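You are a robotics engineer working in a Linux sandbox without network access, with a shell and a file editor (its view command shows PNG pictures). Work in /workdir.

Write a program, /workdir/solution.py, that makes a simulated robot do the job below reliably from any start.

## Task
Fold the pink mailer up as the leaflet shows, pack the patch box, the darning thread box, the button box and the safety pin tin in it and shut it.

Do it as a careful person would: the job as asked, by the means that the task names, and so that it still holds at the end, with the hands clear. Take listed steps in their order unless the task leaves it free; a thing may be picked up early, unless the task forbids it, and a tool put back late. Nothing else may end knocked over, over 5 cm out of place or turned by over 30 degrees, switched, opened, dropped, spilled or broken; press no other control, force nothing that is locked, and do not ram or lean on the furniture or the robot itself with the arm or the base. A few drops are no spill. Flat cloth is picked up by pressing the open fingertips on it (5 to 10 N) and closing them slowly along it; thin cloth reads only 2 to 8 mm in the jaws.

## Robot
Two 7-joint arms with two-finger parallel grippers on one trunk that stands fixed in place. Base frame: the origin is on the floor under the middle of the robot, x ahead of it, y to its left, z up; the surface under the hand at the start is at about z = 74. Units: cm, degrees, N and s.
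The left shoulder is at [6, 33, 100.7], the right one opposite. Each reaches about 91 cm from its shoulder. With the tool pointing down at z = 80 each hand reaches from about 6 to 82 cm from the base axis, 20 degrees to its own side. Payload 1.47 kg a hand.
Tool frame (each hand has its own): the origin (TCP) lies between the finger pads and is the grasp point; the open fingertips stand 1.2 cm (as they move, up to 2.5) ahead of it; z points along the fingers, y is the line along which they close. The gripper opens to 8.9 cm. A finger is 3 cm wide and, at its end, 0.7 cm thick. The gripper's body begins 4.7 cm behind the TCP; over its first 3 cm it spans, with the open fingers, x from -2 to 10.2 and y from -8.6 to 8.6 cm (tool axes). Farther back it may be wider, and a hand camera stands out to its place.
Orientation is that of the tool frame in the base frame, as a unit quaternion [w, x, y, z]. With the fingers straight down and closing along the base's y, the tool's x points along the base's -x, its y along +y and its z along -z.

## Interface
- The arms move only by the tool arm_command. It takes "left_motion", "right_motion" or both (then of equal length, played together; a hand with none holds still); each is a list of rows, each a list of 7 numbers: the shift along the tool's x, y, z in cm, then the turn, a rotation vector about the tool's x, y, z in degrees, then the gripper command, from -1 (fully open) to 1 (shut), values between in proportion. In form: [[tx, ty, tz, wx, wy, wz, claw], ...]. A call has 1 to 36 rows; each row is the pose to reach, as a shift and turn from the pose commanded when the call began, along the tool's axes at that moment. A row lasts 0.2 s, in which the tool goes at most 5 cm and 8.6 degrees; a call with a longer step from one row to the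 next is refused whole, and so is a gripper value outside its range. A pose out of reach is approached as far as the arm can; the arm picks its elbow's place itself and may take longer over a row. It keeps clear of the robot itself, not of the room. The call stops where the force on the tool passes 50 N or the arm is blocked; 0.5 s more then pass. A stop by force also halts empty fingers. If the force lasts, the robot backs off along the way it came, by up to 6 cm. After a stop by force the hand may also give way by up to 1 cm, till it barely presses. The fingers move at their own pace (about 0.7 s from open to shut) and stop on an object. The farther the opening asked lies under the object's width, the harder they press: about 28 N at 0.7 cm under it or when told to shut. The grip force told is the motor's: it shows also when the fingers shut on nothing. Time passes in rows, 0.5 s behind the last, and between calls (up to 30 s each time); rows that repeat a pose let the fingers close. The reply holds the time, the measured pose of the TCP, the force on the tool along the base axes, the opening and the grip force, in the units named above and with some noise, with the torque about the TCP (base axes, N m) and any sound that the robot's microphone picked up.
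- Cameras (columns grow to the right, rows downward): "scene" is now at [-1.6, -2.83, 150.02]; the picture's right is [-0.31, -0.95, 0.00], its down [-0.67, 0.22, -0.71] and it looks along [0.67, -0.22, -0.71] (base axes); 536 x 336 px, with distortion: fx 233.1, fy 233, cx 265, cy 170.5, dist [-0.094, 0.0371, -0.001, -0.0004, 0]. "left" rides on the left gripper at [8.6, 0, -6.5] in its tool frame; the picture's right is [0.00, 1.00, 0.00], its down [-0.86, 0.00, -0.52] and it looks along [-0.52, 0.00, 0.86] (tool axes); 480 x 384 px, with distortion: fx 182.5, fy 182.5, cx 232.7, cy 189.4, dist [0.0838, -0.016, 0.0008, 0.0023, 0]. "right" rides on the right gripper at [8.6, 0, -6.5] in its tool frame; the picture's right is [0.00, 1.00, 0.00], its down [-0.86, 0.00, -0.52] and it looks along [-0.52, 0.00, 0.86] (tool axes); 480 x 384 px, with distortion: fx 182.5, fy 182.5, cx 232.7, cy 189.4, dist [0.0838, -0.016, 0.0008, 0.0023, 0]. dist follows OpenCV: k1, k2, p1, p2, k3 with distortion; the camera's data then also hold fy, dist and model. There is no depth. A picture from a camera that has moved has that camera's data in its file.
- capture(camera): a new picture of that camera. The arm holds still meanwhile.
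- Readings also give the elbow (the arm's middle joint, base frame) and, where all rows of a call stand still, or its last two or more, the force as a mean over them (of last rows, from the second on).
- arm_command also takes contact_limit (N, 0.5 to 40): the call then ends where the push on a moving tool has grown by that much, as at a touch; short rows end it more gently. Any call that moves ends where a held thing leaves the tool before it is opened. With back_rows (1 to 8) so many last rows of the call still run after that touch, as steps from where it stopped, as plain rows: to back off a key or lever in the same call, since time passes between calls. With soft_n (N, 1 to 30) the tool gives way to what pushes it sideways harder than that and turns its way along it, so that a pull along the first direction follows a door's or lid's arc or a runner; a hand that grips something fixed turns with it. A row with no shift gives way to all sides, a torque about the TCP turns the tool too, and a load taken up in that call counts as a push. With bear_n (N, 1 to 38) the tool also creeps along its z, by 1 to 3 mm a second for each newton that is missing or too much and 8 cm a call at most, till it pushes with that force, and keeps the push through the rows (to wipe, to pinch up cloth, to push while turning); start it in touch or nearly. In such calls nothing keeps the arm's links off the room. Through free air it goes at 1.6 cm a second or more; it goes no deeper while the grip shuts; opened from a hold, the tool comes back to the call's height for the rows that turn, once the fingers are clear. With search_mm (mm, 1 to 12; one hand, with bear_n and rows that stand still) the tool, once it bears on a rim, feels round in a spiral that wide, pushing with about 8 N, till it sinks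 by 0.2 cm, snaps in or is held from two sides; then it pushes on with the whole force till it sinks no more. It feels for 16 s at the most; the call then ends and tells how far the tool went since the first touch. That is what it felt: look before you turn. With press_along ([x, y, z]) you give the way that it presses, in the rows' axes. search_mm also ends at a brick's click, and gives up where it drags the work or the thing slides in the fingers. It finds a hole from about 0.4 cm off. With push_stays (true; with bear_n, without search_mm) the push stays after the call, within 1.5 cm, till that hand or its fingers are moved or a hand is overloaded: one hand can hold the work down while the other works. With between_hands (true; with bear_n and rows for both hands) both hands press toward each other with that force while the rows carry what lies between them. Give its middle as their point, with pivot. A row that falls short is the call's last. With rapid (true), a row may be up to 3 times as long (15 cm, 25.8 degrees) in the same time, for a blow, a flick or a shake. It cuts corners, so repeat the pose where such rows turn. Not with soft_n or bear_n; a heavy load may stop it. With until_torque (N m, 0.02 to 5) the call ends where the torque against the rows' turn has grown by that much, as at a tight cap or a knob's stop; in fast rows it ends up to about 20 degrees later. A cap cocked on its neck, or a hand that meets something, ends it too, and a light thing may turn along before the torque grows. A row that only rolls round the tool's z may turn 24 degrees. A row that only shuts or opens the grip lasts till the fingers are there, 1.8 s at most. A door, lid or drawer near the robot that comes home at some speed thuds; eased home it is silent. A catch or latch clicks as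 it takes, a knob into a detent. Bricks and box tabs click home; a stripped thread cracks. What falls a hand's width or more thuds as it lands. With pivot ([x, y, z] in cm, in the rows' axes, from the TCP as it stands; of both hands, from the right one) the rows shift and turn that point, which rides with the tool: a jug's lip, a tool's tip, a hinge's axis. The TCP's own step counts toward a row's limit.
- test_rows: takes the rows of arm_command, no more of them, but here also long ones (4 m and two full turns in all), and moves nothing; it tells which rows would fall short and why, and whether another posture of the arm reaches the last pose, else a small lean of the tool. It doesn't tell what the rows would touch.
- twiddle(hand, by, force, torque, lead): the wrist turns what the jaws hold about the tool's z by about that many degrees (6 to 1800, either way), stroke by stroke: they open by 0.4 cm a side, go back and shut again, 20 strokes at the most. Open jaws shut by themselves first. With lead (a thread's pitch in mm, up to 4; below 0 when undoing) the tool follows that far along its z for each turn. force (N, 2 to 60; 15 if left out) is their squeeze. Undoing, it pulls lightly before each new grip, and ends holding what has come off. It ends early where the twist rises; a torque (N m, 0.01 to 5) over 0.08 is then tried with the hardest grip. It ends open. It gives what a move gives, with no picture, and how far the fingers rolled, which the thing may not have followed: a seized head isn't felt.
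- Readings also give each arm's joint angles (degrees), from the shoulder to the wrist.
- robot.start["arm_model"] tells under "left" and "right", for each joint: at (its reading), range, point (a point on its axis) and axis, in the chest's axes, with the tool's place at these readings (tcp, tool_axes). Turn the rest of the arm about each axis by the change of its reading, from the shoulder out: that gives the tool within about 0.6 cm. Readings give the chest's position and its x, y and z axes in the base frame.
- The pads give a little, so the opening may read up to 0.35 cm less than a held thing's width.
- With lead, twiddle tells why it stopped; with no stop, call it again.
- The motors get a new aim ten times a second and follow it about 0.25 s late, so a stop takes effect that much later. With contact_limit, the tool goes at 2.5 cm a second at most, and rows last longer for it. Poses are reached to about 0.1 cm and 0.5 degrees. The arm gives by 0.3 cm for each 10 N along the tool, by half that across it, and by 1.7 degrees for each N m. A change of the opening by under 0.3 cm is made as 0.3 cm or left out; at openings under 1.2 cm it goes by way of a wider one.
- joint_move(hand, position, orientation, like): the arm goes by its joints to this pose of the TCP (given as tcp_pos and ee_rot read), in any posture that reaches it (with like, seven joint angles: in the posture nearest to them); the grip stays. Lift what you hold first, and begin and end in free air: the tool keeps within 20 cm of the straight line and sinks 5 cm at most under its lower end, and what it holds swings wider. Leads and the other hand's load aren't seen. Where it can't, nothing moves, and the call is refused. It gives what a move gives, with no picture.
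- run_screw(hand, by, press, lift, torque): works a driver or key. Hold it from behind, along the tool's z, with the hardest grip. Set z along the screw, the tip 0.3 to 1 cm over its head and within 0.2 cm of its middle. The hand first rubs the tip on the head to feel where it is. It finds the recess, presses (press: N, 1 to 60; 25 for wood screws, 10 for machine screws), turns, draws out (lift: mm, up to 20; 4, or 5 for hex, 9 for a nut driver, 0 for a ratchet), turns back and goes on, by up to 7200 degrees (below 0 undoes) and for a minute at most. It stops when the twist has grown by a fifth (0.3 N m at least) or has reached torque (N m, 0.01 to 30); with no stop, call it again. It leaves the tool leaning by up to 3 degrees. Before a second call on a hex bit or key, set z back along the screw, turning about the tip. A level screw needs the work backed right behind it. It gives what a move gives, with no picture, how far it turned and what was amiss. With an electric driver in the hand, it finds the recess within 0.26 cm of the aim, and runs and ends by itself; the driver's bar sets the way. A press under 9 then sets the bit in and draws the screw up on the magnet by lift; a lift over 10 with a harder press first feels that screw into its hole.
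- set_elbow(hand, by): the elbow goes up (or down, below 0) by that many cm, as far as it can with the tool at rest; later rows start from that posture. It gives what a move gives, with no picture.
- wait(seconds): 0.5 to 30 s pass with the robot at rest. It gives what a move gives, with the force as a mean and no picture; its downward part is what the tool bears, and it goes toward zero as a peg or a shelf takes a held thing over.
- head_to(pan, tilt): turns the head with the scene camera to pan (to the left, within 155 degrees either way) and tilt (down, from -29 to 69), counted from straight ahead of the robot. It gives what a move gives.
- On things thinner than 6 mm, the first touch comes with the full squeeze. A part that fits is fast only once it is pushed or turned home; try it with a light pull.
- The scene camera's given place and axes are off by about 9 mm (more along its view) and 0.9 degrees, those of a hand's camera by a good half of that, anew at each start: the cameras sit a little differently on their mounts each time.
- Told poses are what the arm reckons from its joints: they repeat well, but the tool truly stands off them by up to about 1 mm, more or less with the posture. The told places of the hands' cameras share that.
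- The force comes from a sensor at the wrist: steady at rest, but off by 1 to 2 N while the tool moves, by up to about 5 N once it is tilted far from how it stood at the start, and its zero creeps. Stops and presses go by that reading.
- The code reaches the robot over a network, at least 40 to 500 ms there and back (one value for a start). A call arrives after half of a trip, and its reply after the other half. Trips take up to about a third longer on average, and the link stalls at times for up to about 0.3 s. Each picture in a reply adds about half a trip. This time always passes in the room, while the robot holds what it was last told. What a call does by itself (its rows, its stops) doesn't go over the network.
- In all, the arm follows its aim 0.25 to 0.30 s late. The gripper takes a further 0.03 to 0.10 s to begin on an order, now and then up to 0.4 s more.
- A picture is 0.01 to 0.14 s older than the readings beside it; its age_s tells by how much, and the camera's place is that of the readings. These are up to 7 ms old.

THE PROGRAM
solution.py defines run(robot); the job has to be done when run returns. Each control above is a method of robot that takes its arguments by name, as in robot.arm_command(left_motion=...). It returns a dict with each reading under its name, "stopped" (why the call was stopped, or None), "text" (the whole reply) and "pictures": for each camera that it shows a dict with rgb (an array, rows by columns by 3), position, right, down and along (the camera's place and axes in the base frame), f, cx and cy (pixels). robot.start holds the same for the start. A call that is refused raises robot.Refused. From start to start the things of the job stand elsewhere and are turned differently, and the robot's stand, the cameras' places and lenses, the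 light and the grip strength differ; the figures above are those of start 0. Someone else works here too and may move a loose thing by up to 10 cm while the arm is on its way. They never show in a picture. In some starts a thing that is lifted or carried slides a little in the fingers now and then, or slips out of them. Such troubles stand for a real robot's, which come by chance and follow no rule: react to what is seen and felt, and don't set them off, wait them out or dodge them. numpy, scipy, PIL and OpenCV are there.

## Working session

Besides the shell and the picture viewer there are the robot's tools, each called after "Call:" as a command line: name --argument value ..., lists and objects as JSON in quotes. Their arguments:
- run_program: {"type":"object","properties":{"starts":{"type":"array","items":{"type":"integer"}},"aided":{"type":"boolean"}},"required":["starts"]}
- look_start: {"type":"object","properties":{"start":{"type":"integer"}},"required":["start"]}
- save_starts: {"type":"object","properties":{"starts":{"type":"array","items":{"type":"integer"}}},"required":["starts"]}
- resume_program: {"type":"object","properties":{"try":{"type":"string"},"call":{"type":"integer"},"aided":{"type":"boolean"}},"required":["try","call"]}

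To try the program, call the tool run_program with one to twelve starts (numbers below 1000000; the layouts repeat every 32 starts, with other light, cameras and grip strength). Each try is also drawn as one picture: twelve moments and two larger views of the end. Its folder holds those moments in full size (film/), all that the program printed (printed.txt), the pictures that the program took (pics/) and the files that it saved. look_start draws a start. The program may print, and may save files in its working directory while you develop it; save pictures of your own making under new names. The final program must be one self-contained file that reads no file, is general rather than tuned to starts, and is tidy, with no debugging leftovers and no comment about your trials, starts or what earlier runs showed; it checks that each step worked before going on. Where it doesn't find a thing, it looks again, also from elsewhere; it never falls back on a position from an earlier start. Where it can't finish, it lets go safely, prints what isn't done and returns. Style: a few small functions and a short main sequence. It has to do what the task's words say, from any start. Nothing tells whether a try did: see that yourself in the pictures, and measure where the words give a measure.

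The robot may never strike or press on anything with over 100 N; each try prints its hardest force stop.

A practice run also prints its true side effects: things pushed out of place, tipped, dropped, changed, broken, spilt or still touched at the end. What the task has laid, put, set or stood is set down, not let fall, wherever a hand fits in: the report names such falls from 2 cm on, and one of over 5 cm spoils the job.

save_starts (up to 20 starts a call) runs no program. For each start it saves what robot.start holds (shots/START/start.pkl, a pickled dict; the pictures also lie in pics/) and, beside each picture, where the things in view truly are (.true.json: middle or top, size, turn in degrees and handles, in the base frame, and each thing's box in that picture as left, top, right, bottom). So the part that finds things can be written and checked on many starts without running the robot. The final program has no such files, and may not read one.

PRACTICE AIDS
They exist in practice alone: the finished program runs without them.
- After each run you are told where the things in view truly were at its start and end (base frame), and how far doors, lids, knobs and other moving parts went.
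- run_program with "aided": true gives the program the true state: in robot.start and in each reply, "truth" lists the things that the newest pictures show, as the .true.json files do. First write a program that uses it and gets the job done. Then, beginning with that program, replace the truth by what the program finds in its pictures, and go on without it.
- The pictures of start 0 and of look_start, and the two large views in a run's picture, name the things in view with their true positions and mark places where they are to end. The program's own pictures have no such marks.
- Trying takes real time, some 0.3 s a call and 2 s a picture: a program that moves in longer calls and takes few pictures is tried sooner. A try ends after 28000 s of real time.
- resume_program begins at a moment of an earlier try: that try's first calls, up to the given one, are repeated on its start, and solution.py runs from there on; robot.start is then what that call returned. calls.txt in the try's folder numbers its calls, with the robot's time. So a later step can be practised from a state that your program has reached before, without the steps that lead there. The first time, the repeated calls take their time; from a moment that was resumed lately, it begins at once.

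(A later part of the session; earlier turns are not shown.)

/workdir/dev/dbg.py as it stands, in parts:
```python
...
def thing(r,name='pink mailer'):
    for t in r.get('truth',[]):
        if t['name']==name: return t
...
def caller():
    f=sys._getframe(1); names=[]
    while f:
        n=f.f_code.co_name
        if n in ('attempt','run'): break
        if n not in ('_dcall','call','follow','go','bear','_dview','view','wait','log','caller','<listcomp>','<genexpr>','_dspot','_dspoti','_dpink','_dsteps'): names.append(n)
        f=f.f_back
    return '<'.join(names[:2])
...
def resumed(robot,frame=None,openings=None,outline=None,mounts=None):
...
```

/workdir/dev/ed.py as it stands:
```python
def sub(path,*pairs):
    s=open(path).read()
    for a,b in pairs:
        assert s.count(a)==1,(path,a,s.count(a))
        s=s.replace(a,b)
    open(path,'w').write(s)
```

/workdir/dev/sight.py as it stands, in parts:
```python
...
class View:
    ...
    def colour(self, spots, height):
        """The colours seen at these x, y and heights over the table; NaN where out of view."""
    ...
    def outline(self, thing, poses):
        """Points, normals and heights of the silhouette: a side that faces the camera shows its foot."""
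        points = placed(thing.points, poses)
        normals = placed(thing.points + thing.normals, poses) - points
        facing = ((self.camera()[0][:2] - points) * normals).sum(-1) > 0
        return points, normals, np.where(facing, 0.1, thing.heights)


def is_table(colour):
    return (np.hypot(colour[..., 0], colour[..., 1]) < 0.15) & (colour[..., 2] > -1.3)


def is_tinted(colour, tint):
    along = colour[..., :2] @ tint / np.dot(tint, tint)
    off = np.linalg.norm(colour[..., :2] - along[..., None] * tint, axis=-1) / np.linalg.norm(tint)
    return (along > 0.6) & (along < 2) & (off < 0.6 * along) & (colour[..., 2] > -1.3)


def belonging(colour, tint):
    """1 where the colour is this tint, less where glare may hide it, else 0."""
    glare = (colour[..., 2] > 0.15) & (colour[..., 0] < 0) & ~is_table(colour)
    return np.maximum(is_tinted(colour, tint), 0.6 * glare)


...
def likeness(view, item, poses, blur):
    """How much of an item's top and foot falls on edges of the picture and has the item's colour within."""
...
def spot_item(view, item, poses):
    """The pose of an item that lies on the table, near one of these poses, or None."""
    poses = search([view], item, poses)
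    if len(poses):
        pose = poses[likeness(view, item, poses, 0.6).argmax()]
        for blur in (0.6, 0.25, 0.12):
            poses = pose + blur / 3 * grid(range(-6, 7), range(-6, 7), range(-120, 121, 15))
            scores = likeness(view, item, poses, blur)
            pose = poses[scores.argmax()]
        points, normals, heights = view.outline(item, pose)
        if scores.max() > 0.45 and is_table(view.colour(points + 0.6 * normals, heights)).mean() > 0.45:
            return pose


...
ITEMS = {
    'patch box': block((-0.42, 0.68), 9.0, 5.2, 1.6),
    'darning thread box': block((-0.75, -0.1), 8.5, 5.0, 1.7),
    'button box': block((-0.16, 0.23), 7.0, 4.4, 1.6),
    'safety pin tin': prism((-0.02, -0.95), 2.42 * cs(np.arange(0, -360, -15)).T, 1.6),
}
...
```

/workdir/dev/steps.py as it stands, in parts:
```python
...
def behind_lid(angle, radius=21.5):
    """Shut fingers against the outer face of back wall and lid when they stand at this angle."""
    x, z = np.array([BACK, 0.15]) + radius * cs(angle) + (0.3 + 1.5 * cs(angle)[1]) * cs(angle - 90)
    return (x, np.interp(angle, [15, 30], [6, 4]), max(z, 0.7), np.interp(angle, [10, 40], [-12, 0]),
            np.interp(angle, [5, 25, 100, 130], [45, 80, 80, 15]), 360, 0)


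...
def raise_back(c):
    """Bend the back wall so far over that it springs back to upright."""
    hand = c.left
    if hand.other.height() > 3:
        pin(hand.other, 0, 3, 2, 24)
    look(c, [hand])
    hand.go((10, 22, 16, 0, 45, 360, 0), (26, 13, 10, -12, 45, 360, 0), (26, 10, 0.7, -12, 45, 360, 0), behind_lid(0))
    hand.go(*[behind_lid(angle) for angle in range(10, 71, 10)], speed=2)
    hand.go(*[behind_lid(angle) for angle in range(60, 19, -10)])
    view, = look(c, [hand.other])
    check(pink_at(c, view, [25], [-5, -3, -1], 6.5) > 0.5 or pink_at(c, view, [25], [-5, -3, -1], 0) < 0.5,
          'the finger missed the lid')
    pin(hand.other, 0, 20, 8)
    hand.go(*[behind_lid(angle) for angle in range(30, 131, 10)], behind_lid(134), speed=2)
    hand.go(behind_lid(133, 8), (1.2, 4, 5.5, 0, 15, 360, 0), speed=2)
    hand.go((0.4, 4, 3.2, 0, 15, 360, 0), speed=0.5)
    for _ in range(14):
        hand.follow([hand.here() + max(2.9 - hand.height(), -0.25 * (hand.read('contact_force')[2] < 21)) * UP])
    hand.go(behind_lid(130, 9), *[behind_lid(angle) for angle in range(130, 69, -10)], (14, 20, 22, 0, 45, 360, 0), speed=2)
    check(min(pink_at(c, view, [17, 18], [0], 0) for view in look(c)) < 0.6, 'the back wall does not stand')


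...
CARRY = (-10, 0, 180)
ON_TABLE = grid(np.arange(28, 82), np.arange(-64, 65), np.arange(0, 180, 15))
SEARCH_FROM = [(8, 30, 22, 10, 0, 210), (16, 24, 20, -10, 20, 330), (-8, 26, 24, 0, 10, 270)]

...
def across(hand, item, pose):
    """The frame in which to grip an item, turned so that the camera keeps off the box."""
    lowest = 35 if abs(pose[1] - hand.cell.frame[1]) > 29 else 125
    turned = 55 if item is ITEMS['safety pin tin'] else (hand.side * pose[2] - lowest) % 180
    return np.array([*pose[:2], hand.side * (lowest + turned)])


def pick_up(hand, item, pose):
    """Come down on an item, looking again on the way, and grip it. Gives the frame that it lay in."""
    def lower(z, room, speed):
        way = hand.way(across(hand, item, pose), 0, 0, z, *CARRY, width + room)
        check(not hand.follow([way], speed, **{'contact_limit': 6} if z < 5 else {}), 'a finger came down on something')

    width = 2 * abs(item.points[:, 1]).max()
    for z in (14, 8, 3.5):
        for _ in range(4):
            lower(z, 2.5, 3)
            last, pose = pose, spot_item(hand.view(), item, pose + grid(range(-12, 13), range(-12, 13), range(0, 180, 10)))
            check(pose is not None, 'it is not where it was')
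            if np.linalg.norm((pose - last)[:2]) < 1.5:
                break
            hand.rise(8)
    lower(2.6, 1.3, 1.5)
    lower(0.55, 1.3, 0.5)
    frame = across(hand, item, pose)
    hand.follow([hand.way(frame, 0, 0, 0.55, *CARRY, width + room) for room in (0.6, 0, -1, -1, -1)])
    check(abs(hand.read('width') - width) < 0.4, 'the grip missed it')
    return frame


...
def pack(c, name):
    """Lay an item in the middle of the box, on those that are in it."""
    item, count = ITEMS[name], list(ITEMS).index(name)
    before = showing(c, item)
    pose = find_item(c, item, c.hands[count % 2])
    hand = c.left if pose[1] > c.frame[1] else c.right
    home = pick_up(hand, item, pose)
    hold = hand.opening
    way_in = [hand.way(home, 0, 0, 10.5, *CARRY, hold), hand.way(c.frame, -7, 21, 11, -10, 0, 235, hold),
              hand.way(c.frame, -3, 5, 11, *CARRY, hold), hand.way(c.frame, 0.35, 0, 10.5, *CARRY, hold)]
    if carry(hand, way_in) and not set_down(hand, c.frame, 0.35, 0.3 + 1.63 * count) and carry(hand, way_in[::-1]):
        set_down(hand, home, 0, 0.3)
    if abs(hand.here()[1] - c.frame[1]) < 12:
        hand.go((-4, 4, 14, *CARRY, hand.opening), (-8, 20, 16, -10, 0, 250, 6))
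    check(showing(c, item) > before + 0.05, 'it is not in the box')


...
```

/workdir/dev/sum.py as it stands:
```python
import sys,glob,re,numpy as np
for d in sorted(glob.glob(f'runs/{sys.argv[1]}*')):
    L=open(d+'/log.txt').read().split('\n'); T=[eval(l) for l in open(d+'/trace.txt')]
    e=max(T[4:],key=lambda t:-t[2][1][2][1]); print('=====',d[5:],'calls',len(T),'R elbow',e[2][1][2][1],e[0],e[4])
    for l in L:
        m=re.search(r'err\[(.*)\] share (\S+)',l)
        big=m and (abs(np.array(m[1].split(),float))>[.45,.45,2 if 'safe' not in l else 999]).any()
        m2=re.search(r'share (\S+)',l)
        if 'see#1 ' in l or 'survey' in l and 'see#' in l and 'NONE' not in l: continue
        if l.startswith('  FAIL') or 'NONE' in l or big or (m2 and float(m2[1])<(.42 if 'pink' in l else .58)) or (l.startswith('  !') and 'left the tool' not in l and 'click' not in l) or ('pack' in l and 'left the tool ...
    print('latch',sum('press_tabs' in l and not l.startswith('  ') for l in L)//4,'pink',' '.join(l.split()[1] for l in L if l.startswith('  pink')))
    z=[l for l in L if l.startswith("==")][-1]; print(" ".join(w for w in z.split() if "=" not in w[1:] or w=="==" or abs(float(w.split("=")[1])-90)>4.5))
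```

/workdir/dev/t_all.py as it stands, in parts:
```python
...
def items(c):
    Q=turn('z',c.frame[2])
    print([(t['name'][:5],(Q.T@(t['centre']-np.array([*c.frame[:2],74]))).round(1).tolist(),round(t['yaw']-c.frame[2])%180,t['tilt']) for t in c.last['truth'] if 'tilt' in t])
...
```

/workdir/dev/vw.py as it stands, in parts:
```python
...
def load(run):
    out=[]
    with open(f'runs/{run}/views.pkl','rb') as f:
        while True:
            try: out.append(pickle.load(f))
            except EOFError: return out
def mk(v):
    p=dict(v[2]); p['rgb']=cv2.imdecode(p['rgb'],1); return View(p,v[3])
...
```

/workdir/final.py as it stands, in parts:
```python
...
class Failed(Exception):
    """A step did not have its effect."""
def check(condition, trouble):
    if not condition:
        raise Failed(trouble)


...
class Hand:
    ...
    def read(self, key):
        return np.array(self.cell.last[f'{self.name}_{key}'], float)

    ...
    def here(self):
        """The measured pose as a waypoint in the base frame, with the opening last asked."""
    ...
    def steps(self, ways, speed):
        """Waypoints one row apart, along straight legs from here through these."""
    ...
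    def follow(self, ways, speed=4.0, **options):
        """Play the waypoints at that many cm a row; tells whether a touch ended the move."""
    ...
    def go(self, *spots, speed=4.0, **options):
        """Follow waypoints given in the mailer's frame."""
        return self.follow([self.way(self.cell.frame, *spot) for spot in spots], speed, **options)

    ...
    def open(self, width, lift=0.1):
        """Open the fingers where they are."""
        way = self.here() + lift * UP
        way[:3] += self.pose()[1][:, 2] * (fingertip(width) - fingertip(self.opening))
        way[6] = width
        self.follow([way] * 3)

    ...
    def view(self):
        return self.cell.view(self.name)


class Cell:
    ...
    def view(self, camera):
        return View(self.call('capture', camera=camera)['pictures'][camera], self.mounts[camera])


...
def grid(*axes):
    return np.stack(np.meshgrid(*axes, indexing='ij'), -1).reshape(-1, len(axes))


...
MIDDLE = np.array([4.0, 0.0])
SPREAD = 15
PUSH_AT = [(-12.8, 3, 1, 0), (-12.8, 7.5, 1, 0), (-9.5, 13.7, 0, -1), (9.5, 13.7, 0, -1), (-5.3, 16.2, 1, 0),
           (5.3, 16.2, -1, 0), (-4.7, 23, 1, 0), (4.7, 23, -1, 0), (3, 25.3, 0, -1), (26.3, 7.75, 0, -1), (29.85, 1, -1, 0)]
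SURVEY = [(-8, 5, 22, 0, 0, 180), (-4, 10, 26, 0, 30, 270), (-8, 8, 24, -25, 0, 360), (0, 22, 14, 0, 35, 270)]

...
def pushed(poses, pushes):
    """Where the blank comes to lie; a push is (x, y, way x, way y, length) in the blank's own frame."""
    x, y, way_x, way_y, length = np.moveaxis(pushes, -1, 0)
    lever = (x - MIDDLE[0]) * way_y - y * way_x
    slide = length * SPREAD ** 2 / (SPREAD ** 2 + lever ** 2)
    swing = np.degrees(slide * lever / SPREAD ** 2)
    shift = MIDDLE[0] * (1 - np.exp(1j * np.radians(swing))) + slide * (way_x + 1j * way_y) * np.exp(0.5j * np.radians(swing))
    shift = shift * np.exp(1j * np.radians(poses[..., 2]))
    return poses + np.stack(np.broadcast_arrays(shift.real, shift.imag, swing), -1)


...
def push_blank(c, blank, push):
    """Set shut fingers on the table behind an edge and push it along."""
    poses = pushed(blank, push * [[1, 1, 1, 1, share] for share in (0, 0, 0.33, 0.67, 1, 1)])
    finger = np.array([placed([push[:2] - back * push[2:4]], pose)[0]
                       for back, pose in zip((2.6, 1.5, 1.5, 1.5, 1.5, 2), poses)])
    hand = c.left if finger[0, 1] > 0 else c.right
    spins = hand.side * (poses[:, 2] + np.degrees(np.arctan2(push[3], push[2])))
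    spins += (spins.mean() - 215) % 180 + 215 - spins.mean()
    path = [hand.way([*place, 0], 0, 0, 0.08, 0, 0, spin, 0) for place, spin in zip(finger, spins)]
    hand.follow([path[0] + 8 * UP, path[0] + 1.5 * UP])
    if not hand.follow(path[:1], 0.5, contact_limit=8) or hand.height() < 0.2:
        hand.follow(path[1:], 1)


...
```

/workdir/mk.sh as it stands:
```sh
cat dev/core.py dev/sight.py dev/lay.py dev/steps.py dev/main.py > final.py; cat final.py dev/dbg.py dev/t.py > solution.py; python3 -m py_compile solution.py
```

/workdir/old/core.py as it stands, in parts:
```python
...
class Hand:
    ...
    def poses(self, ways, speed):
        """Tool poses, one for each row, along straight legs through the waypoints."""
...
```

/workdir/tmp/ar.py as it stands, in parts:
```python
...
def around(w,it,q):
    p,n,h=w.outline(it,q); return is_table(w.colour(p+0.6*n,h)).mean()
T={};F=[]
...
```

```bash
cd /workdir && python3 dev/sum.py 068
```

```text
===== 068_start39 calls 393 R elbow -36.4 143 fold_ear<fold_ears
latch 2 pink 1.00 0.00 0.00 0.00 0.00 0.00 0.00 0.00 0.00 0.00 0.00 0.00
== 393 shut the lid True
===== 068_start41 calls 393 R elbow -35.89 211 park<locate
  see#302 safe [ 57.9 -23.5  62. ] err[-0.03  0.47 -0.  ] share 0.79 pick_up<pack
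latch 2 pink 1.00 0.00 0.00 0.00 0.00 0.00 0.00 0.00 0.00 0.00 0.00 0.00
== 393 shut the lid True
===== 068_start58 calls 411 R elbow -35.9 82 park<locate
  see#320 safe [ 57.7 -24.5 242.8] err[0.01 0.46 0.  ] share 0.74 pick_up<pack
latch 2 pink 1.00 0.00 0.00 0.00 0.00 0.00 0.00 0.00 0.00 0.00 0.00 0.00
== 411 shut the lid True
===== 068_start60 calls 470 R elbow -35.81 183 park<locate
  !309 carry<pack heard: thud | stopped in row 6 (right hand): the held thing left the tool
  FAIL#314 it is not in the box
latch 2 pink 1.00 0.00 0.00 0.00 0.00 0.00 0.00 0.00 0.00 0.00 0.00 0.00
== 470 shut the lid True
===== 068_start61 calls 408 R elbow -36.98 21 survey<lay_square
latch 2 pink 1.00 0.00 0.00 0.00 0.00 0.00 0.00 0.00 0.00 0.00 0.00 0.00
== 408 shut the lid True
===== 068_start62 calls 421 R elbow -38.7 263 park<locate
  see#5 pink NONE locate<survey
  !260 carry<pack heard: thud | stopped in row 5 (right hand): the held thing left the tool
  FAIL#265 it is not in the box
latch 2 pink 1.00 0.00 0.00 0.00 0.00 0.00 0.00 0.00 0.00 0.00 0.00 0.00
== 421 shut the lid True LWt=85
===== 068_start63 calls 400 R elbow -37.29 17 survey<lay_square
latch 2 pink 1.00 0.00 0.00 0.00 0.00 0.00 0.00 0.00 0.00 0.00 0.00 0.00
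== 400 shut the lid True
===== 068_start70 calls 393 R elbow -38.2 362 leave_rim<fold_flap
  see#302 safe [ 62.9 -39.  252.6] err[ 0.31 -0.12 -0.  ] share 0.50 pick_up<pack
latch 2 pink 1.00 0.00 0.00 0.00 0.00 0.00 0.00 0.00 0.00 0.00 0.00 0.00
== 393 shut the lid True
===== 068_start74 calls 483 R elbow -35.9 21 survey<lay_square
  see#270 patc [ 69.4  37.  139.2] err[ 0.16 -0.47 -0.75] share 0.90 pick_up<pack
  see#292 darn NONE pick_up<pack
  FAIL#292 it is not where it was
  see#303 darn NONE pick_up<pack
  FAIL#303 it is not where it was
  see#314 darn NONE pick_up<pack
  FAIL#314 it is not where it was
  see#325 darn NONE pick_up<pack
  FAIL#325 it is not where it was
latch 2 pink 1.00 0.00 0.00 0.00 0.00 0.00 0.00 0.00 0.00 0.00 0.00 0.00
== 483 shut the lid True
===== 068_start76 calls 511 R elbow -36.02 21 survey<lay_square
  !79 push_blank<lay_square stopped in row 12 (left hand): the force on the tool passed its limit at 50 N (the readings are from after the stop)
  FAIL#79 stopped in row 12 (left hand): the force on the tool passed its limit at 50 N (the readings are from after the stop); the commanded pose is 
latch 2 pink 1.00 0.00 0.00 0.00 0.00 0.00 0.00 0.00 0.00 0.00 0.00 0.00
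== 511 shut the lid True
```

```bash
cd /workdir && grep -n -A14 "see#28[0-9] darn" runs/068_start74/log.txt | cut -c1-200 | head -40; echo; grep -n -B12 -A8 "FAIL#79" runs/068_start76/log.txt | cut -c1-220; cat dev/vi.py
```

```text
298:  see#289 darn [ 51.2 -31.6 151.8] err[ 0.04 -0.19 -0.15] share 0.70 find_item<pack
299-#290 park<find_item JM 
300-#291 lower<pick_up R[  0.6 -33.5  14. ] F[-0.3  0.9  0.3] 
301-  see#292 darn NONE pick_up<pack
302-  FAIL#292 it is not where it was
303-#293 rise<let_go R[  0.6 -33.5  19. ] F[0.1 1.1 0. ] 
304-#294 park<let_go JM 
305-  see#296 pink [50.3  1.8  1.1] err[-0.05 -0.18  0.06] share 1.00 locate<look
306-  see#298 pink [50.2  1.8  1. ] err[-0.06 -0.17  0.  ] share 1.00 locate<look
307-#299 find_item<pack R[  7.9 -30.1  22. ] F[-0.3  0.8  0.1] 
308-  see#300 darn [ 51.2 -31.6 151.8] err[ 0.   -0.15 -0.15] share 0.70 find_item<pack
309-#301 park<find_item JM 
310-#302 lower<pick_up R[  0.5 -33.3  14. ] F[-0.5  0.9  0. ] 
311-  see#303 darn NONE pick_up<pack
312-  FAIL#303 it is not where it was

55-  see#68 pink [ 55.5  -2.5 109.8] err[-0.07 -0.05 -0.22] share 0.77 locate<lay_square
56-#69 push_blank<lay_square R[-11.3 -16.7   1.5] F[-0.3  0.5  0. ]  dM[  1.4  -3.7 110. ] tilt0
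57-#70 push_blank<lay_square R[-11.1 -16.6   0.2] F[0.1 0.  0.1]  dM[  1.4  -3.7 110. ] tilt0
58-#71 push_blank<lay_square R[-16.1  -9.    0.1] F[-0.2  0.4 -0.2]  dM[-0.8 -0.2 95. ] tilt0
59-#72 park<locate JM  dM[-0.8 -0.2 95. ] tilt0
60-#73 rise<park R[-16.1  -9.   14. ] F[-0.2 -0.3 -0.2]  dM[-0.8 -0.2 95. ] tilt0
61-#74 park<locate JM  dM[-0.8 -0.2 95. ] tilt0
62-  see#76 pink [53.4  0.9 95.4] err[-0.02 -0.15  0.36] share 0.61 locate<lay_square
63-#77 push_blank<lay_square L[-12.4  21.3   1.6] F[-0.2  0.2  0.3]  dM[ 0.4 -3.8 95. ] tilt0
64-#78 push_blank<lay_square L[-12.4  21.2   0.1] F[0.2 0.4 0.5]  dM[ 0.4 -3.8 95. ] tilt0
65-#79 push_blank<lay_square L[-4.  23.4  0. ] F[-0.2  0.4 -0.1]  dM[ 2.  -4.1 83. ] tilt0
66-  !79 push_blank<lay_square stopped in row 12 (left hand): the force on the tool passed its limit at 50 N (the readings are from after the stop)
67:  FAIL#79 stopped in row 12 (left hand): the force on the tool passed its limit at 50 N (the readings are from after the stop); the commanded pose is now the measured one
68-#80 park<let_go JM  dM[ 2.  -4.1 83. ] tilt0
69-#81 rise<let_go L[-4.1 23.3 19. ] F[ 0.   0.4 -0.1]  dM[ 2.  -4.1 83. ] tilt0
70-#82 park<let_go JM  dM[ 2.  -4.1 83. ] tilt0
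71-  see#83 pink [56.2  0.7 83.3] err[ 1.16 -0.09  0.31] share 0.58 survey<lay_square
72-  see#85 pink [54.9  0.7 83. ] err[-0.11 -0.07 -0.03] share 0.70 locate<survey
73-#86 survey<lay_square L[-7.9  5.  21.9] F[0.2 0.3 0.1]  dM[ 0.  -3.9 83. ] tilt0
74-#88 survey<lay_square L[-4.1 10.  26. ] F[0.1 0.9 0.3]  dM[ 0.  -3.9 83. ] tilt0
75-#90 survey<lay_square L[-7.9  8.  23.9] F[0.  0.4 0.1]  dM[ 0.  -3.9 83. ] tilt0
# usage: vi.py run:item:n ... : crops of saved views with found outline
import sys; A=sys.argv[1:]; __name__='m'
exec(open('dev/vw.py').read())
ims=[]
for a in A:
    run,it,n=a.split(':'); name=next(k for k in ITEMS if k.startswith(it)); sh=ITEMS[name]
    v=next(v for v in load(run) if v[0]==int(n)); w=mk(v); t=next(t for t in v[5] if t['name']==name); t=np.array([*t['centre'][:2],t['yaw']])
    p=spot_item(w,sh,t+grid(range(-12,13),range(-12,13),range(0,180,10))); im=w.picture['rgb'][...,::-1].copy()
    c0=px(w,t[None,:2],0.8)[0].astype(int); S=100; im=cv2.copyMakeBorder(im,S,S,S,S,0)[c0[1]:c0[1]+2*S,c0[0]:c0[0]+2*S]; im=cv2.resize(im,None,fx=2,fy=2,interpolation=cv2.INTER_CUBIC)
    to=lambda q:tuple(((q-c0+S+.5)*2).round().astype(int).tolist())
    P,N,H=w.outline(sh,t)
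    for q in px(w,P,H): cv2.circle(im,to(q),1,(255,0,0),-1)
    col=w.colour(P-.35*N,sh.heights); al=col[:,:2]@sh.tint/(sh.tint@sh.tint)
    print(a,'true likeness',likeness(w,sh,t[None],.12),'along',np.nanpercentile(al,[10,50,90]).round(2),'col',np.nanmedian(col,0).round(2),'tinted',is_tinted(col,sh.tint).mean().round(2))
    if p is not None:
        P,N,H=w.outline(sh,p)
        for q in px(w,P,H): cv2.circle(im,to(q),1,(0,255,0),-1)
    cv2.putText(im,a[-12:],(5,15),0,.5,(0,255,255)); ims.append(im)
while len(ims)%3: ims.append(ims[0]*0)
cv2.imwrite('tmp/m.png',np.vstack([np.hstack(ims[i:i+3]) for i in range(0,len(ims),3)]))
```

```bash
cd /workdir && python3 - <<'EOF'
import sys; __name__='m'
exec(open('dev/vw.py').read())
np.set_printoptions(precision=2,suppress=True,linewidth=200)
ims=[]
for run,it,n in (('068_start74','darn',292),('068_start74','darn',336),('068_start70','safe',302),('068_start74','darn',289)):
    name=next(k for k in ITEMS if k.startswith(it)); sh=ITEMS[name]
    v=next((v for v in load(run) if v[0]==int(n)),None)
    if v is None: continue
    w=mk(v); t=next(t for t in v[5] if t['name']==name); t=np.array([*t['centre'][:2],t['yaw']])
    P,N,H=w.outline(sh,t); o=w.colour(P+.6*N,H); i=w.colour(P-.35*N,sh.heights)
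    print(run,n,'like',likeness(w,sh,t[None],.12),'around',is_table(o).mean(),'out',np.nanmedian(o,0),'in',np.nanmedian(i,0),'tinted',is_tinted(i,sh.tint).mean())
    ims.append(w.picture['rgb'][...,::-1])
while len(ims)%2: ims.append(ims[0]*0)
cv2.imwrite('tmp/m.png',np.vstack([np.hstack(ims[i:i+2]) for i in range(0,len(ims),2)]))
EOF
grep -n "darn" runs/068_start74/log.txt | cut -c1-150
```

```text
068_start74 292 like [0.51] around 0.5 out [-0.09  0.12  0.44] in [-0.53  0.09  0.64] tinted 0.625
068_start74 336 like [0.46] around 0.5416666666666666 out [-0.08  0.12  0.43] in [-0.5   0.09  0.62] tinted 0.5833333333333334
068_start70 302 like [0.32] around 0.8333333333333334 out [-0.    0.01 -0.06] in [ 0.01 -0.34  0.15] tinted 0.3958333333333333
068_start74 289 like [0.63] around 0.9791666666666666 out [-0.06  0.08  0.11] in [-0.82 -0.14  0.21] tinted 0.9375
295:>> 285 pack the darning thread box | frame=[50.23, 1.8, 0.98] mounts=[[-0.03, 0.41, -0.03, -0.85, 0.03, -0.18], [0.3, -0.29, 0.38, -0.65, -0.56, -
298:  see#289 darn [ 51.2 -31.6 151.8] err[ 0.04 -0.19 -0.15] share 0.70 find_item<pack
301:  see#292 darn NONE pick_up<pack
308:  see#300 darn [ 51.2 -31.6 151.8] err[ 0.   -0.15 -0.15] share 0.70 find_item<pack
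311:  see#303 darn NONE pick_up<pack
318:  see#311 darn [ 51.2 -31.5 151.8] err[ 0.04 -0.11 -0.15] share 0.70 find_item<pack
321:  see#314 darn NONE pick_up<pack
328:  see#322 darn [ 51.2 -31.6 151.8] err[ 0.   -0.15 -0.15] share 0.70 find_item<pack
331:  see#325 darn NONE pick_up<pack
338:  see#333 darn [ 51.2 -31.6 151.2] err[ 0.04 -0.15 -0.75] share 0.70 find_item<pack
341:  see#336 darn [ 51.4 -31.6 151.9] err[ 0.16 -0.23 -0.05] share 0.61 pick_up<pack
343:  see#338 darn [ 51.4 -31.7 151.8] err[ 0.22 -0.27 -0.15] share 0.73 pick_up<pack
345:  see#340 darn [ 51.5 -31.7 151.8] err[ 0.26 -0.27 -0.15] share 0.70 pick_up<pack
360:== 355 pack the darning thread box True LWt=87 LbE=90 LfE=90 LiW=92 LoW=90 RWt=89 RbE=90 RfE=90 RiW=91 RoW=90 bW=89 fW=90
```

View /workdir/tmp/m.png

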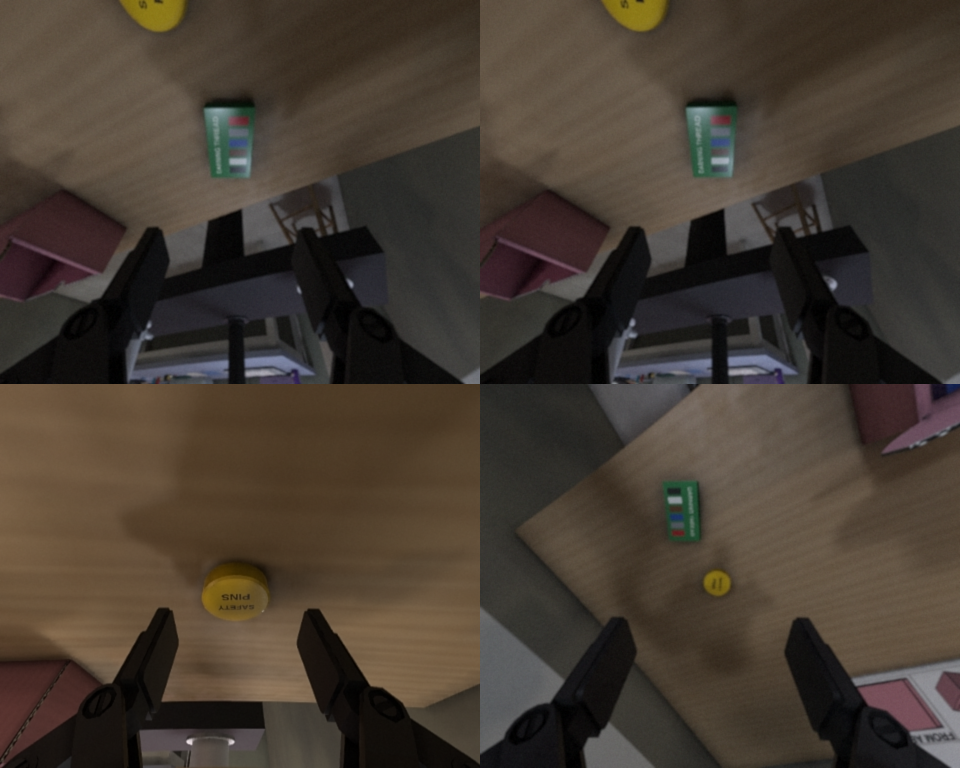

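```bash
cd /workdir && nproc && cat > tmp/iv.py <<'EOF'
import sys,time; __name__='m'
exec(open('dev/vw.py').read())
np.set_printoptions(precision=2,suppress=True,linewidth=200)
rows=[]
for run in sys.argv[1:]:
  for d in sorted(glob.glob(f'runs/{run}*')):
    log=open(d+'/log.txt').read(); V={v[0]:v for v in load(d[5:])}
    for n,it,who in re.findall(r'see#(\d+) (patc|darn|butt|safe) .* (\w+)<',log):
        v=V[int(n)]; name=next(k for k in ITEMS if k.startswith(it)); sh=ITEMS[name]; w=mk(v)
        t=next((t for t in v[5] if t['name']==name),None)
        if not t or d.endswith('067_start53'): continue
        t=np.array([*t['centre'][:2],t['yaw']])
        P,N,H=w.outline(sh,t); o=w.colour(P+.6*N,H); i=w.colour(P-.5*N,sh.heights)
        if np.isnan(o).any(): continue
        rows.append((it,d[5:],n,np.median(o,0),np.median(i,0),is_tinted(i,sh.tint).mean(),belonging(i,sh.tint).mean()))
pickle.dump(rows,open('tmp/iv.pkl','wb'))
for it in ('patc','darn','butt','safe'):
    R=[r for r in rows if r[0]==it]; print(it,len(R),'median in',np.median([r[4] for r in R],0))
    for r in sorted(R,key=lambda r:r[6])[:6]: print('  ',r[1:3],'out',r[3],'in',r[4],round(r[5],2),round(r[6],2))
print('table extremes')
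for r in sorted(rows,key=lambda r:-np.hypot(*r[3][:2]))[:10]: print('  ',r[:3],'out',r[3],'in',r[4])
EOF
time python3 tmp/iv.py 061 062 063 064 065 066 068
```

```text
2Traceback (most recent call last):
  File "/workdir/tmp/iv.py", line 7, in <module>
    log=open(d+'/log.txt').read(); V={v[0]:v for v in load(d[5:])}
                                                      ~~~~^^^^^^^
  File "<string>", line 6, in load
FileNotFoundError: [Errno 2] No such file or directory: 'runs/061_start28/views.pkl'

real	0m0.423s
user	0m0.549s
sys	0m0.051s
```

```bash
cd /workdir && ls runs/*/views.pkl | wc -l; ls runs/*/views.pkl | head -3; time python3 tmp/iv.py 062 063 064 065 066 068
```

```text
61
runs/049_start12/views.pkl
runs/049_start26/views.pkl
runs/051_start12/views.pkl
patc 140 median in [-0.42  0.76 -0.35]
   ('068_start74', '270') out [-0.01  0.01 -0.2 ] in [-0.38  0.66 -0.34] 0.66 0.74
   ('065_start48', '230') out [-0.    0.01 -0.28] in [-0.24  0.58 -0.26] 0.72 0.76
   ('068_start58', '240') out [-0.    0.03 -0.27] in [-0.4   0.77 -0.52] 0.78 0.79
   ('068_start70', '224') out [-0.01  0.02 -0.19] in [-0.22  0.54 -0.22] 0.74 0.8
   ('064_start38', '245') out [-0.01  0.02 -0.16] in [-0.34  0.69 -0.38] 0.76 0.81
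   ('068_start58', '242') out [-0.    0.02 -0.23] in [-0.34  0.66 -0.35] 0.76 0.81
darn 172 median in [-0.73 -0.16 -0.05]
   ('066_start54', '248') out [ 0.01 -0.   -0.22] in [-0.44 -0.03 -0.15] 0.4 0.41
   ('068_start63', '256') out [ 0.   -0.01 -0.44] in [-0.56 -0.07 -0.4 ] 0.52 0.53
   ('066_start55', '251') out [ 0.   -0.   -0.32] in [-0.51 -0.09 -0.21] 0.54 0.55
   ('064_start44', '355') out [-0.01  0.   -0.14] in [-0.65 -0.13 -0.12] 0.65 0.66
   ('066_start54', '286') out [-0.01 -0.01  0.02] in [-0.46 -0.11 -0.14] 0.5 0.69
   ('068_start39', '250') out [ 0.   -0.01 -0.25] in [-0.58 -0.09 -0.14] 0.69 0.69
butt 142 median in [-0.15  0.21  0.49]
   ('066_start54', '310') out [-0.01  0.03 -0.23] in [-0.08  0.19 -1.21] 0.48 0.48
   ('068_start63', '282') out [-0.    0.02 -0.23] in [-0.1   0.15  0.35] 0.52 0.72
   ('068_start41', '276') out [ 0.05 -0.09 -0.17] in [-0.13  0.14  0.46] 0.62 0.74
   ('068_start70', '274') out [-0.01  0.01 -0.18] in [-0.13  0.17  0.47] 0.78 0.78
   ('068_start70', '276') out [-0.    0.   -0.14] in [-0.12  0.16  0.44] 0.78 0.78
   ('068_start41', '274') out [ 0.03 -0.03 -0.14] in [-0.13  0.15  0.57] 0.75 0.82
safe 137 median in [ 0.01 -1.    0.25]
   ('068_start70', '302') out [-0.    0.01 -0.06] in [ 0.01 -0.47  0.17] 0.44 0.44
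   ('068_start63', '308') out [ 0.01 -0.01 -0.27] in [ 0.01 -0.6   0.02] 0.6 0.6
   ('062_start33', '365') out [ 0.02 -0.03 -0.24] in [ 0.01 -0.62  0.14] 0.62 0.62
   ('066_start55', '299') out [ 0.02 -0.05 -0.32] in [ 0.02 -0.67  0.17] 0.67 0.67
   ('068_start76', '420') out [ 0.03 -0.04 -0.28] in [ 0.02 -0.72  0.13] 0.67 0.67
   ('068_start58', '320') out [-0.   -0.    0.05] in [ 0.02 -0.72  0.21] 0.65 0.7
table extremes
   ('darn', '068_start74', '303') out [-0.09  0.12  0.45] in [-0.52  0.11  0.67]
   ('darn', '068_start74', '292') out [-0.09  0.12  0.44] in [-0.54  0.11  0.63]
   ('darn', '068_start74', '314') out [-0.09  0.12  0.45] in [-0.54  0.11  0.66]
   ('darn', '068_start74', '325') out [-0.09  0.12  0.44] in [-0.52  0.12  0.65]
   ('darn', '068_start74', '336') out [-0.08  0.12  0.43] in [-0.53  0.11  0.62]
   ('darn', '068_start74', '340') out [-0.07  0.11  0.54] in [-0.51 -0.05  0.49]
   ('darn', '068_start74', '338') out [-0.07  0.11  0.47] in [-0.67 -0.08  0.53]
   ('darn', '068_start74', '300') out [-0.06  0.09  0.11] in [-0.91 -0.16  0.26]
   ('darn', '068_start74', '333') out [-0.07  0.08  0.09] in [-0.91 -0.15  0.25]
   ('darn', '065_start51', '235') out [-0.05  0.09  0.05] in [-0.43  0.12  0.46]
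real	0m5.362s
user	0m5.124s
sys	0m0.337s
```

```bash
cd /workdir && sed -n '76,82p' runs/068_start76/trace.txt | python3 -c "
import sys
for l in sys.stdin:
    t=eval(l); print(t[0],t[1],t[2][0],t[4])
"; grep -n "^ *7[789]" runs/068_start76/calls.txt | cut -c1-300; ls runs/068_start76; python3 - <<'EOF'
import pickle,glob
p=sorted(glob.glob('/workdir/shots/*/start.pkl'))[0]; s=pickle.load(open(p,'rb'))
for j in s['arm_model']['left']['joints'] if 'joints' in s['arm_model']['left'] else [s['arm_model']['left']]: print(j)
EOF
```

```text
76 capture ([53.2, 26.3, 93.0, 0.1, 35.2, 270.0, 0.0], [-21.1, 5.4, 12.9, 118.0, 36.7, 67.3, -115.9], [13.82, 34.71, 129.39]) locate<lay_square
77 arm_command ([40.6, 26.2, 75.6, -0.1, -0.0, 365.5, 0.0], [-20.0, 0.7, 30.9, 153.2, -0.9, 26.2, 17.2], [11.49, 32.13, 129.9]) push_blank<lay_square
78 arm_command ([40.6, 26.1, 74.1, -0.1, -0.0, 365.4, 0.0], [-19.7, 4.1, 30.1, 153.2, -5.3, 23.2, 20.6], [13.1, 32.78, 129.6]) push_blank<lay_square
79 arm_command ([49.0, 28.3, 74.0, 0.3, -0.0, 352.3, 0.0], [-23.5, 17.3, 28.4, 136.1, -16.5, 29.9, 10.6], [18.99, 35.91, 127.27]) push_blank<lay_square
80 joint_move ([49.0, 28.3, 74.0, 0.3, -0.0, 352.3, 0.0], [-23.5, 17.3, 28.4, 136.2, -16.5, 29.9, 10.6], [18.99, 35.91, 127.27]) park<let_go
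81 arm_command ([48.9, 28.2, 93.0, 0.3, -0.0, 352.4, 0.0], [-26.6, -7.2, 31.9, 125.8, 4.3, 60.7, -4.7], [7.92, 30.91, 130.3]) rise<let_go
82 joint_move ([52.0, 29.9, 93.0, -0.0, 35.2, 270.0, 0.0], [-31.9, 4.8, 19.0, 118.5, 35.0, 69.8, -119.1], [13.2, 35.49, 129.48]) park<let_go
77:77 145.6 s arm_command
78:78 147.0 s arm_command
79:79 149.9 s arm_command
calls.txt
film
film.png
log.txt
pics
printed.txt
solution.py
trace.txt
views.pkl
{'at': [38.85, -17.72, -14.72, 119.29, -4.52, 77.9, -154.19], 'range': [[-175.0, 175.0], [-116.0, 118.0], [-175.0, 175.0], [-3.0, 181.0], [-175.0, 175.0], [-95.0, 178.0], [-175.0, 175.0]], 'point': [[6.0, 33.0, 0.0], [6.0, 33.0, 0.0], [-0.94, 38.59, 27.91], [3.66, 36.6, 29.46], [35.55, 21.9, 29.84], [35.55, 21.9, 29.84], [42.39, 18.59, 20.14]], 'axis': [[0.0, 0.0, -1.0], [0.6273, 0.7788, 0.0], [0.237, -0.1909, -0.9526], [0.4182, 0.905, -0.0773], [-0.8807, 0.4249, 0.2093], [0.4344, 0.9007, -0.0002], [-0.0003, 0.0004, 1.0]], 'slides': [False, False, False, False, False, False, False], 'tcp': [42.4, 18.58, 5.17], 'tool_axes': [[-1.0, -0.0011, -0.0003], [-0.0011, 1.0, -0.0004], [0.0003, -0.0004, -1.0]]}
```

```bash
cd /workdir && python3 - <<'EOF'
exec(open('dev/ed.py').read())
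sub('dev/sight.py',("""def is_table(colour):
    return (np.hypot(colour[..., 0], colour[..., 1]) < 0.15) & (colour[..., 2] > -1.3)
""","""def is_table(colour, within=0.15):
    return (np.hypot(colour[..., 0], colour[..., 1]) < within) & (colour[..., 2] > -1.3)
"""),('''    """1 where the colour is this tint, less where glare may hide it, else 0."""
    glare = (colour[..., 2] > 0.15) & (colour[..., 0] < 0) & ~is_table(colour)
    return np.maximum(is_tinted(colour, tint), 0.6 * glare)
''','''    """1 where the colour is this tint, less where glare may hide it or wash it out, else 0."""
    glare = (colour[..., 2] > 0.15) & (colour[..., 0] < 0) | is_tinted(colour, 0.6 * tint)
    return np.maximum(is_tinted(colour, tint), 0.6 * (glare & ~is_table(colour)))
'''),("is_table(view.colour(points + 0.6 * normals, heights)).mean() > 0.45:","is_table(view.colour(points + 0.6 * normals, heights), 0.25).mean() > 0.5:"))
EOF
sh mk.sh; sed -i 's/is_table(w.colour(p+0.6\*n,h))/is_table(w.colour(p+0.6*n,h),0.25)/' tmp/ar.py
(python3 tmp/it.py 063 064 065 066 068 > tmp/it.out 2>&1 &) ; python3 - <<'EOF'
import sys; __name__='m'
exec(open('dev/vw.py').read())
V={v[0]:v for v in load('067_start53')}
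for n in (85,102,119):
    w=mk(V[n]); print(n,[(k[:4],spot_item(w,it,ON_TABLE)) for k,it in ITEMS.items()])
    for q in ([31.,-29,4],[32.,12,-3]):
        p,nn,h=w.outline(ITEMS['button box'],np.array(q)); print(is_table(w.colour(p+.6*nn,h),.25).mean())
V={v[0]:v for v in load('068_start76')}
v=V[76]; print(v[3],V[75][3],v[4])
EOF
grep -n "^>>" runs/068_start76/log.txt | head -3
```

```text
85 [('patc', None), ('darn', None), ('butt', None), ('safe', array([ 60.64333333, -39.31666667,  77.4       ]))]
0.5
0.0
102 [('patc', None), ('darn', None), ('butt', None), ('safe', None)]
0.0
0.3
119 [('patc', None), ('darn', None), ('butt', None), ('safe', None)]
0.0
0.3
[ 0.15475605 -0.02374239 -0.32232419 -0.65332079 -0.14427963  0.17265248] [-0.18150298  0.22546587  1.24911752 -0.01436167  0.32313435  0.47385091] [54.1770837   1.31310334  0.        ]
1:>> 0 lay the blank square | frame=[50.0, 0.0, 0.0] mounts=[[0.0, 0.0, 0.0, 0.0, 0.0, 0.0], [0.0, 0.0, 0.0, 0.0, 0.0, 0.0]]
130:>> 155 start the back crease | frame=[49.73, 0.72, 1.57] mounts=[[-0.01, 0.25, 1.29, 0.07, 0.11, 0.51], [0.07, -0.11, -0.19, -0.71, 0.01, 0.1]]
142:>> 165 start the front crease | frame=[49.73, 0.72, 1.57] mounts=[[-0.01, 0.25, 1.29, 0.07, 0.11, 0.51], [0.07, -0.11, -0.19, -0.71, 0.01, 0.1]]
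```

```bash
cd /workdir && cat > dev/t.py <<'EOF'
def run(robot):
    c=resumed(robot,[53.,4.7,0],(0,0)); h=c.left
    a=h.here(); b=np.array([49.5,28.4,74.08,0,0,352,0]); a[2]=74.08; a[3:5]=0
    for k in np.linspace(0,1,12)[1:]:
        try: h.follow([a+k*(b-a)],1)
        except Failed as e: print(e)
        print(h.here().round(2),h.read('contact_force'),h.read('torque'),thing(c.last) and thing(c.last)['centre'])
    c.view('scene')
EOF
sh mk.sh
```

```text
(no output)
```

Call:
resume_program --try "068_start76" --call 78 --aided true

```text
start 76: the program ran to its end; ended at 159 s after 12 calls; force stops 0; side effects: none; picture: runs/069_start76/film.png
truly, at the start (base frame, cm): pink mailer middle [70.4, -1.2, 74.1], turned 93.0 degrees; patch box middle [67.2, 38.4, 74.8], turned -88.0 degrees; pink mailer inside top [70.0, -1.3, 74.3], turned 93.0 degrees; darning thread box middle [52.9, -35.5, 74.8], turned -124.0 degrees; button box middle [54.8, 32.5, 74.8], turned -89.0 degrees; safety pin tin middle [67.4, -32.1, 74.8], turned -156.0 degrees; pink mailer left lid wing middle [53.3, -13.3, 74.1], turned to 0.0 degrees (shut 90.0, open 0.0); pink mailer tuck flap middle [44.1, -2.8, 74.1], turned to -0.0 degrees (shut 90.0, open 0.0); pink mailer lid middle [52.5, -2.3, 74.1], turned to -0.0 degrees (shut 90.0, open 0.0); pink mailer right lid wing middle [52.0, 8.7, 74.1], turned to 0.0 degrees (shut 90.0, open 0.0); pink mailer left back ear middle [62.2, -13.0, 74.1], turned to 0.0 degrees (shut 90.0, open 0.0); pink mailer back wall middle [61.4, -1.8, 74.1], turned to -0.0 degrees (shut 90.0, open 0.0); pink mailer right back ear middle [60.9, 9.5, 74.1], turned to 0.0 degrees (shut 90.0, open 0.0); pink mailer left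 outer wall middle [71.1, -14.4, 74.1], turned to -0.0 degrees (shut 90.0, open 0.0); pink mailer left wall top middle [71.4, -18.6, 74.1], turned to 0.0 degrees (shut 90.0, open 0.0); pink mailer right inner wall middle [69.1, 20.2, 74.1], turned to 0.0 degrees (shut 90.0, open 0.0)
truly, at the end (base frame, cm): pink mailer middle [55.0, 0.9, 74.2], turned -8.0 degrees; patch box middle [67.2, 38.4, 74.8], turned -88.0 degrees; pink mailer inside top [55.0, 1.3, 74.3], turned -8.0 degrees; darning thread box middle [52.9, -35.5, 74.8], turned -124.0 degrees; button box middle [55.9, 34.9, 74.8], turned -84.0 degrees; safety pin tin middle [67.4, -32.1, 74.8], turned -156.0 degrees; pink mailer left lid wing middle [46.5, 20.0, 74.2], turned to 0.0 degrees (shut 90.0, open 0.0); pink mailer tuck flap middle [58.6, 26.9, 74.2], turned to -0.0 degrees (shut 90.0, open 0.0); pink mailer lid middle [57.5, 18.5, 74.2], turned to 0.0 degrees (shut 90.0, open 0.0); pink mailer left back ear middle [45.0, 11.2, 74.2], turned to 0.0 degrees (shut 90.0, open 0.0); pink mailer back wall middle [56.2, 9.8, 74.2], turned to -0.0 degrees (shut 90.0, open 0.0); pink mailer right lid wing middle [68.4, 16.9, 74.2], turned to 0.1 degrees (shut 90.0, open 0.0); pink mailer front wall middle [53.7, -8.0, 74.2], turned to 0.0 degrees (shut 90.0, open 0.0); pink mailer left outer wall middle [41.9, 2.7, 74.2], turned to 0.0 degrees (shut 90.0, open 0.0); pink mailer right back ear middle [67.4, 8.1, 74.2], turned to 0.0 degrees (shut 90.0, open 0.0); pink mailer left wall top middle [37.7, 3.3, 74.2], turned to -0.0 degrees (shut 90.0, open 0.0)
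truly, parts that move: pink mailer left lid wing turns from 90 (shut) to 0 (open) degrees: 0 at the start, 0 to 0 on the way, 0 at the end; pink mailer tuck flap turns from 90 (shut) to 0 (open) degrees: -0 at the start, -0 to -0 on the way, -0 at the end; pink mailer lid turns from 90 (shut) to 0 (open) degrees: -0 at the start, -0 to -0 on the way, 0 at the end; pink mailer right lid wing turns from 90 (shut) to 0 (open) degrees: 0 at the start, 0 to 0.1 on the way, 0.1 at the end; pink mailer left back ear turns from 90 (shut) to 0 (open) degrees: 0 at the start, 0 to 0 on the way, 0 at the end; pink mailer back wall turns from 90 (shut) to 0 (open) degrees: -0 at the start, -0 to -0 on the way, -0 at the end; pink mailer right back ear turns from 90 (shut) to 0 (open) degrees: 0 at the start, 0 to 0 on the way, 0 at the end; pink mailer left outer wall turns from 90 (shut) to 0 (open) degrees: -0 at the start, -0.1 to -0 on the way, 0 at the end
[ 41.4  26.4  74.    0.5  -0.1 364.1   0. ] [-1.   1.1  1.5] [-0.1 -0.1  0. ] [53.4, 1.1, 74.2]
[ 42.3  26.6  74.1  -0.5  -0.  362.8   0. ] [-0.2  0.5 -0.3] [-0.1 -0.   0. ] [53.6, 1.0, 74.2]
[ 43.1  26.8  74.1   0.1  -0.1 361.8   0. ] [-0.5  0.1  0. ] [-0.  -0.1  0. ] [53.7, 1.0, 74.2]
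[ 43.8  26.9  74.1   0.1  -0.1 360.8   0. ] [-0.2  0.  -0.3] [ 0. -0.  0.] [53.9, 1.0, 74.2]
[ 44.7  27.1  74.1   0.1  -0.1 359.3   0. ] [-0.2  0.5 -0.3] [-0.1 -0.   0. ] [54.0, 1.0, 74.2]
[ 45.5  27.4  74.1  -0.1   0.2 357.9   0. ] [-0.1  0.2  0. ] [-0.  0.  0.] [54.2, 0.9, 74.2]
[ 46.3  27.6  74.1  -0.1   0.2 356.9   0. ] [-0.1  0.1 -0.1] [-0. -0.  0.] [54.4, 0.9, 74.2]
[ 47.1  27.8  74.   -0.1  -0.3 355.6   0. ] [-1.   0.7  1.5] [-0. -0. -0.] [54.5, 0.9, 74.2]
[ 48.   28.   74.2  -0.1   0.1 354.2   0. ] [-0.3  0.4  0. ] [-0.1 -0.   0. ] [54.7, 0.9, 74.2]
[ 48.6  28.1  74.    0.3   0.1 353.4   0. ] [0.1 0.5 0.1] [-0.1  0.   0. ] [54.8, 0.9, 74.2]
[ 49.5  28.4  74.1  -0.2   0.1 352.    0. ] [-0.1  0.4  0.3] [-0.1 -0.   0. ] [55.0, 0.9, 74.2]
```

```bash
cd /workdir && : > dev/t.py && python3 - <<'EOF'
exec(open('dev/ed.py').read())
sub('dev/steps.py',("""    def lower(z, room, speed):
        way = hand.way(across(hand, item, pose), 0, 0, z, *CARRY, width + room)
        check(not hand.follow([way], speed, **{'contact_limit': 6} if z < 5 else {}), 'a finger came down on something')

""","""    def lower(z, room, speed, aside=0):
        way = hand.way(across(hand, item, pose), aside, 0, z, *CARRY, width + room)
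        check(not hand.follow([way], speed, **{'contact_limit': 6} if z < 5 else {}), 'a finger came down on something')

    def sight(z):
        for aside in (0, 4, -4):
            lower(z, 2.5, 3, aside)
            seen = spot_item(hand.view(), item, pose + ROUND_ITEM)
            if seen is not None:
                return seen
        raise Failed('it is not where it was')

"""),("""            lower(z, 2.5, 3)
            last, pose = pose, spot_item(hand.view(), item, pose + grid(range(-12, 13), range(-12, 13), range(0, 180, 10)))
            check(pose is not None, 'it is not where it was')
""","""            last, pose = pose, sight(z)
"""),("SEARCH_FROM = ","ROUND_ITEM = grid(np.arange(-12, 13), np.arange(-12, 13), np.arange(0, 180, 10))\nSEARCH_FROM = "),
("""    hand.go(behind_lid(130, 9), *[behind_lid(angle) for angle in range(130, 69, -10)], (14, 20, 22, 0, 45, 360, 0), speed=2)
""","""    hand.go(behind_lid(130, 9), *[behind_lid(angle) for angle in range(130, 69, -10)],
            (14, 20, 22, 0, 45, 360, 0), speed=2)
"""))
sub('dev/lay.py',("""(3, 25.3, 0, -1), (26.3, 7.75, 0, -1), (29.85, 1, -1, 0)]""","""(3, 25.3, 0, -1), (26.3, 7.75, 0, -1),
           (29.85, 1, -1, 0)]"""),
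("""    swing = np.degrees(slide * lever / SPREAD ** 2)
    shift = MIDDLE[0] * (1 - np.exp(1j * np.radians(swing))) + slide * (way_x + 1j * way_y) * np.exp(0.5j * np.radians(swing))
    shift = shift * np.exp(1j * np.radians(poses[..., 2]))
    return poses + np.stack(np.broadcast_arrays(shift.real, shift.imag, swing), -1)
""","""    swing = slide * lever / SPREAD ** 2
    shift = MIDDLE[0] * (1 - np.exp(1j * swing)) + slide * (way_x + 1j * way_y) * np.exp(0.5j * swing)
    shift = shift * np.exp(1j * np.radians(poses[..., 2]))
    return poses + np.stack(np.broadcast_arrays(shift.real, shift.imag, np.degrees(swing)), -1)
"""),("0, 0, 0.08, 0, 0, spin, 0)","0, 0, 0.1, 0, 0, spin, 0)"),("        hand.follow(path[1:], 1)\n","        hand.follow(path[1:], 0.5, contact_limit=20)\n"))
EOF
sed -i "s/'_dsteps')/'_dsteps','sight')/" dev/dbg.py
sh mk.sh; awk 'length>120{print FILENAME":"FNR": "length}' final.py; sleep 120; cat tmp/it.out
```

```text
(no output)
```

```bash
cd /workdir && for i in $(seq 50); do pgrep -f tmp/it.py >/dev/null || break; sleep 10; done; cat tmp/it.out
```

```text
('butt', 'find_item') 29 max [0.2  0.27 0.75] rms [0.08 0.13 0.37] score [0.72 0.73 0.74] ('066_start54', '316') 0.5
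('butt', 'pick_up') 89 max [52.8  32.54 66.  ] rms [5.6  3.45 7.01] score [0.36 0.66 0.66] ('066_start54', '310') 0.3
('darn', 'find_item') 40 max [0.23 0.34 0.85] rms [0.1  0.15 0.37] score [0.63 0.65 0.65] ('068_start70', '243') 0.4
('darn', 'pick_up') 104 max [0.43 0.35 1.25] rms [0.16 0.14 0.43] score [0.6  0.61 0.61] ('065_start51', '235') 0.4
('patc', 'find_item') 29 max [0.26 0.31 1.  ] rms [0.12 0.13 0.4 ] score [0.62 0.65 0.66] ('065_start46', '231') 0.4
('patc', 'pick_up') 87 max [0.41 0.27 1.  ] rms [0.16 0.13 0.45] score [0.7  0.71 0.74] ('068_start63', '226') 0.4
('safe', 'find_item') 28 max [0.34 0.19 0.  ] rms [0.17 0.11 0.  ] score [0.65 0.66 0.69] ('066_start47', '303') 0.4
('safe', 'pick_up') 84 max [0.35 0.47 0.  ] rms [0.15 0.2  0.  ] score [0.57 0.63 0.68] ('068_start70', '302') 0.3
darning thread box [(0.19, '068_start63', '223', [0, 0, 0]), (0.18, '068_start62', '223', [0, 0, 0]), (0.18, '068_start62', '297', [0, 0, 0])]
safety pin tin [(0.32, '065_start48', '271', [0, 0, 0]), (0.32, '066_start55', '268', [0, 0, 0]), (0.32, '068_start76', '335', [0, 0, 0])]
patch box [(0.28, '065_start48', '271', [0, 0, 0]), (0.28, '068_start39', '269', [0, 0, 0]), (0.27, '065_start49', '301', [0, 0, 0])]
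button box [(0.36, '065_start48', '247', [0, 0, 0]), (0.36, '065_start48', '295', [0, 0, 0]), (0.35, '068_start61', '258', [0, 0, 0])]
```

```bash
cd /workdir && python3 - <<'EOF'
exec(open('dev/ed.py').read())
sub('dev/steps.py',("hand.way(c.frame, -7, 21, 11, -10, 0, 235, hold)","hand.way(c.frame, -3, 22, 11, -10, 0, 235, hold)"))
EOF
sh mk.sh
```

```text
(no output)
```

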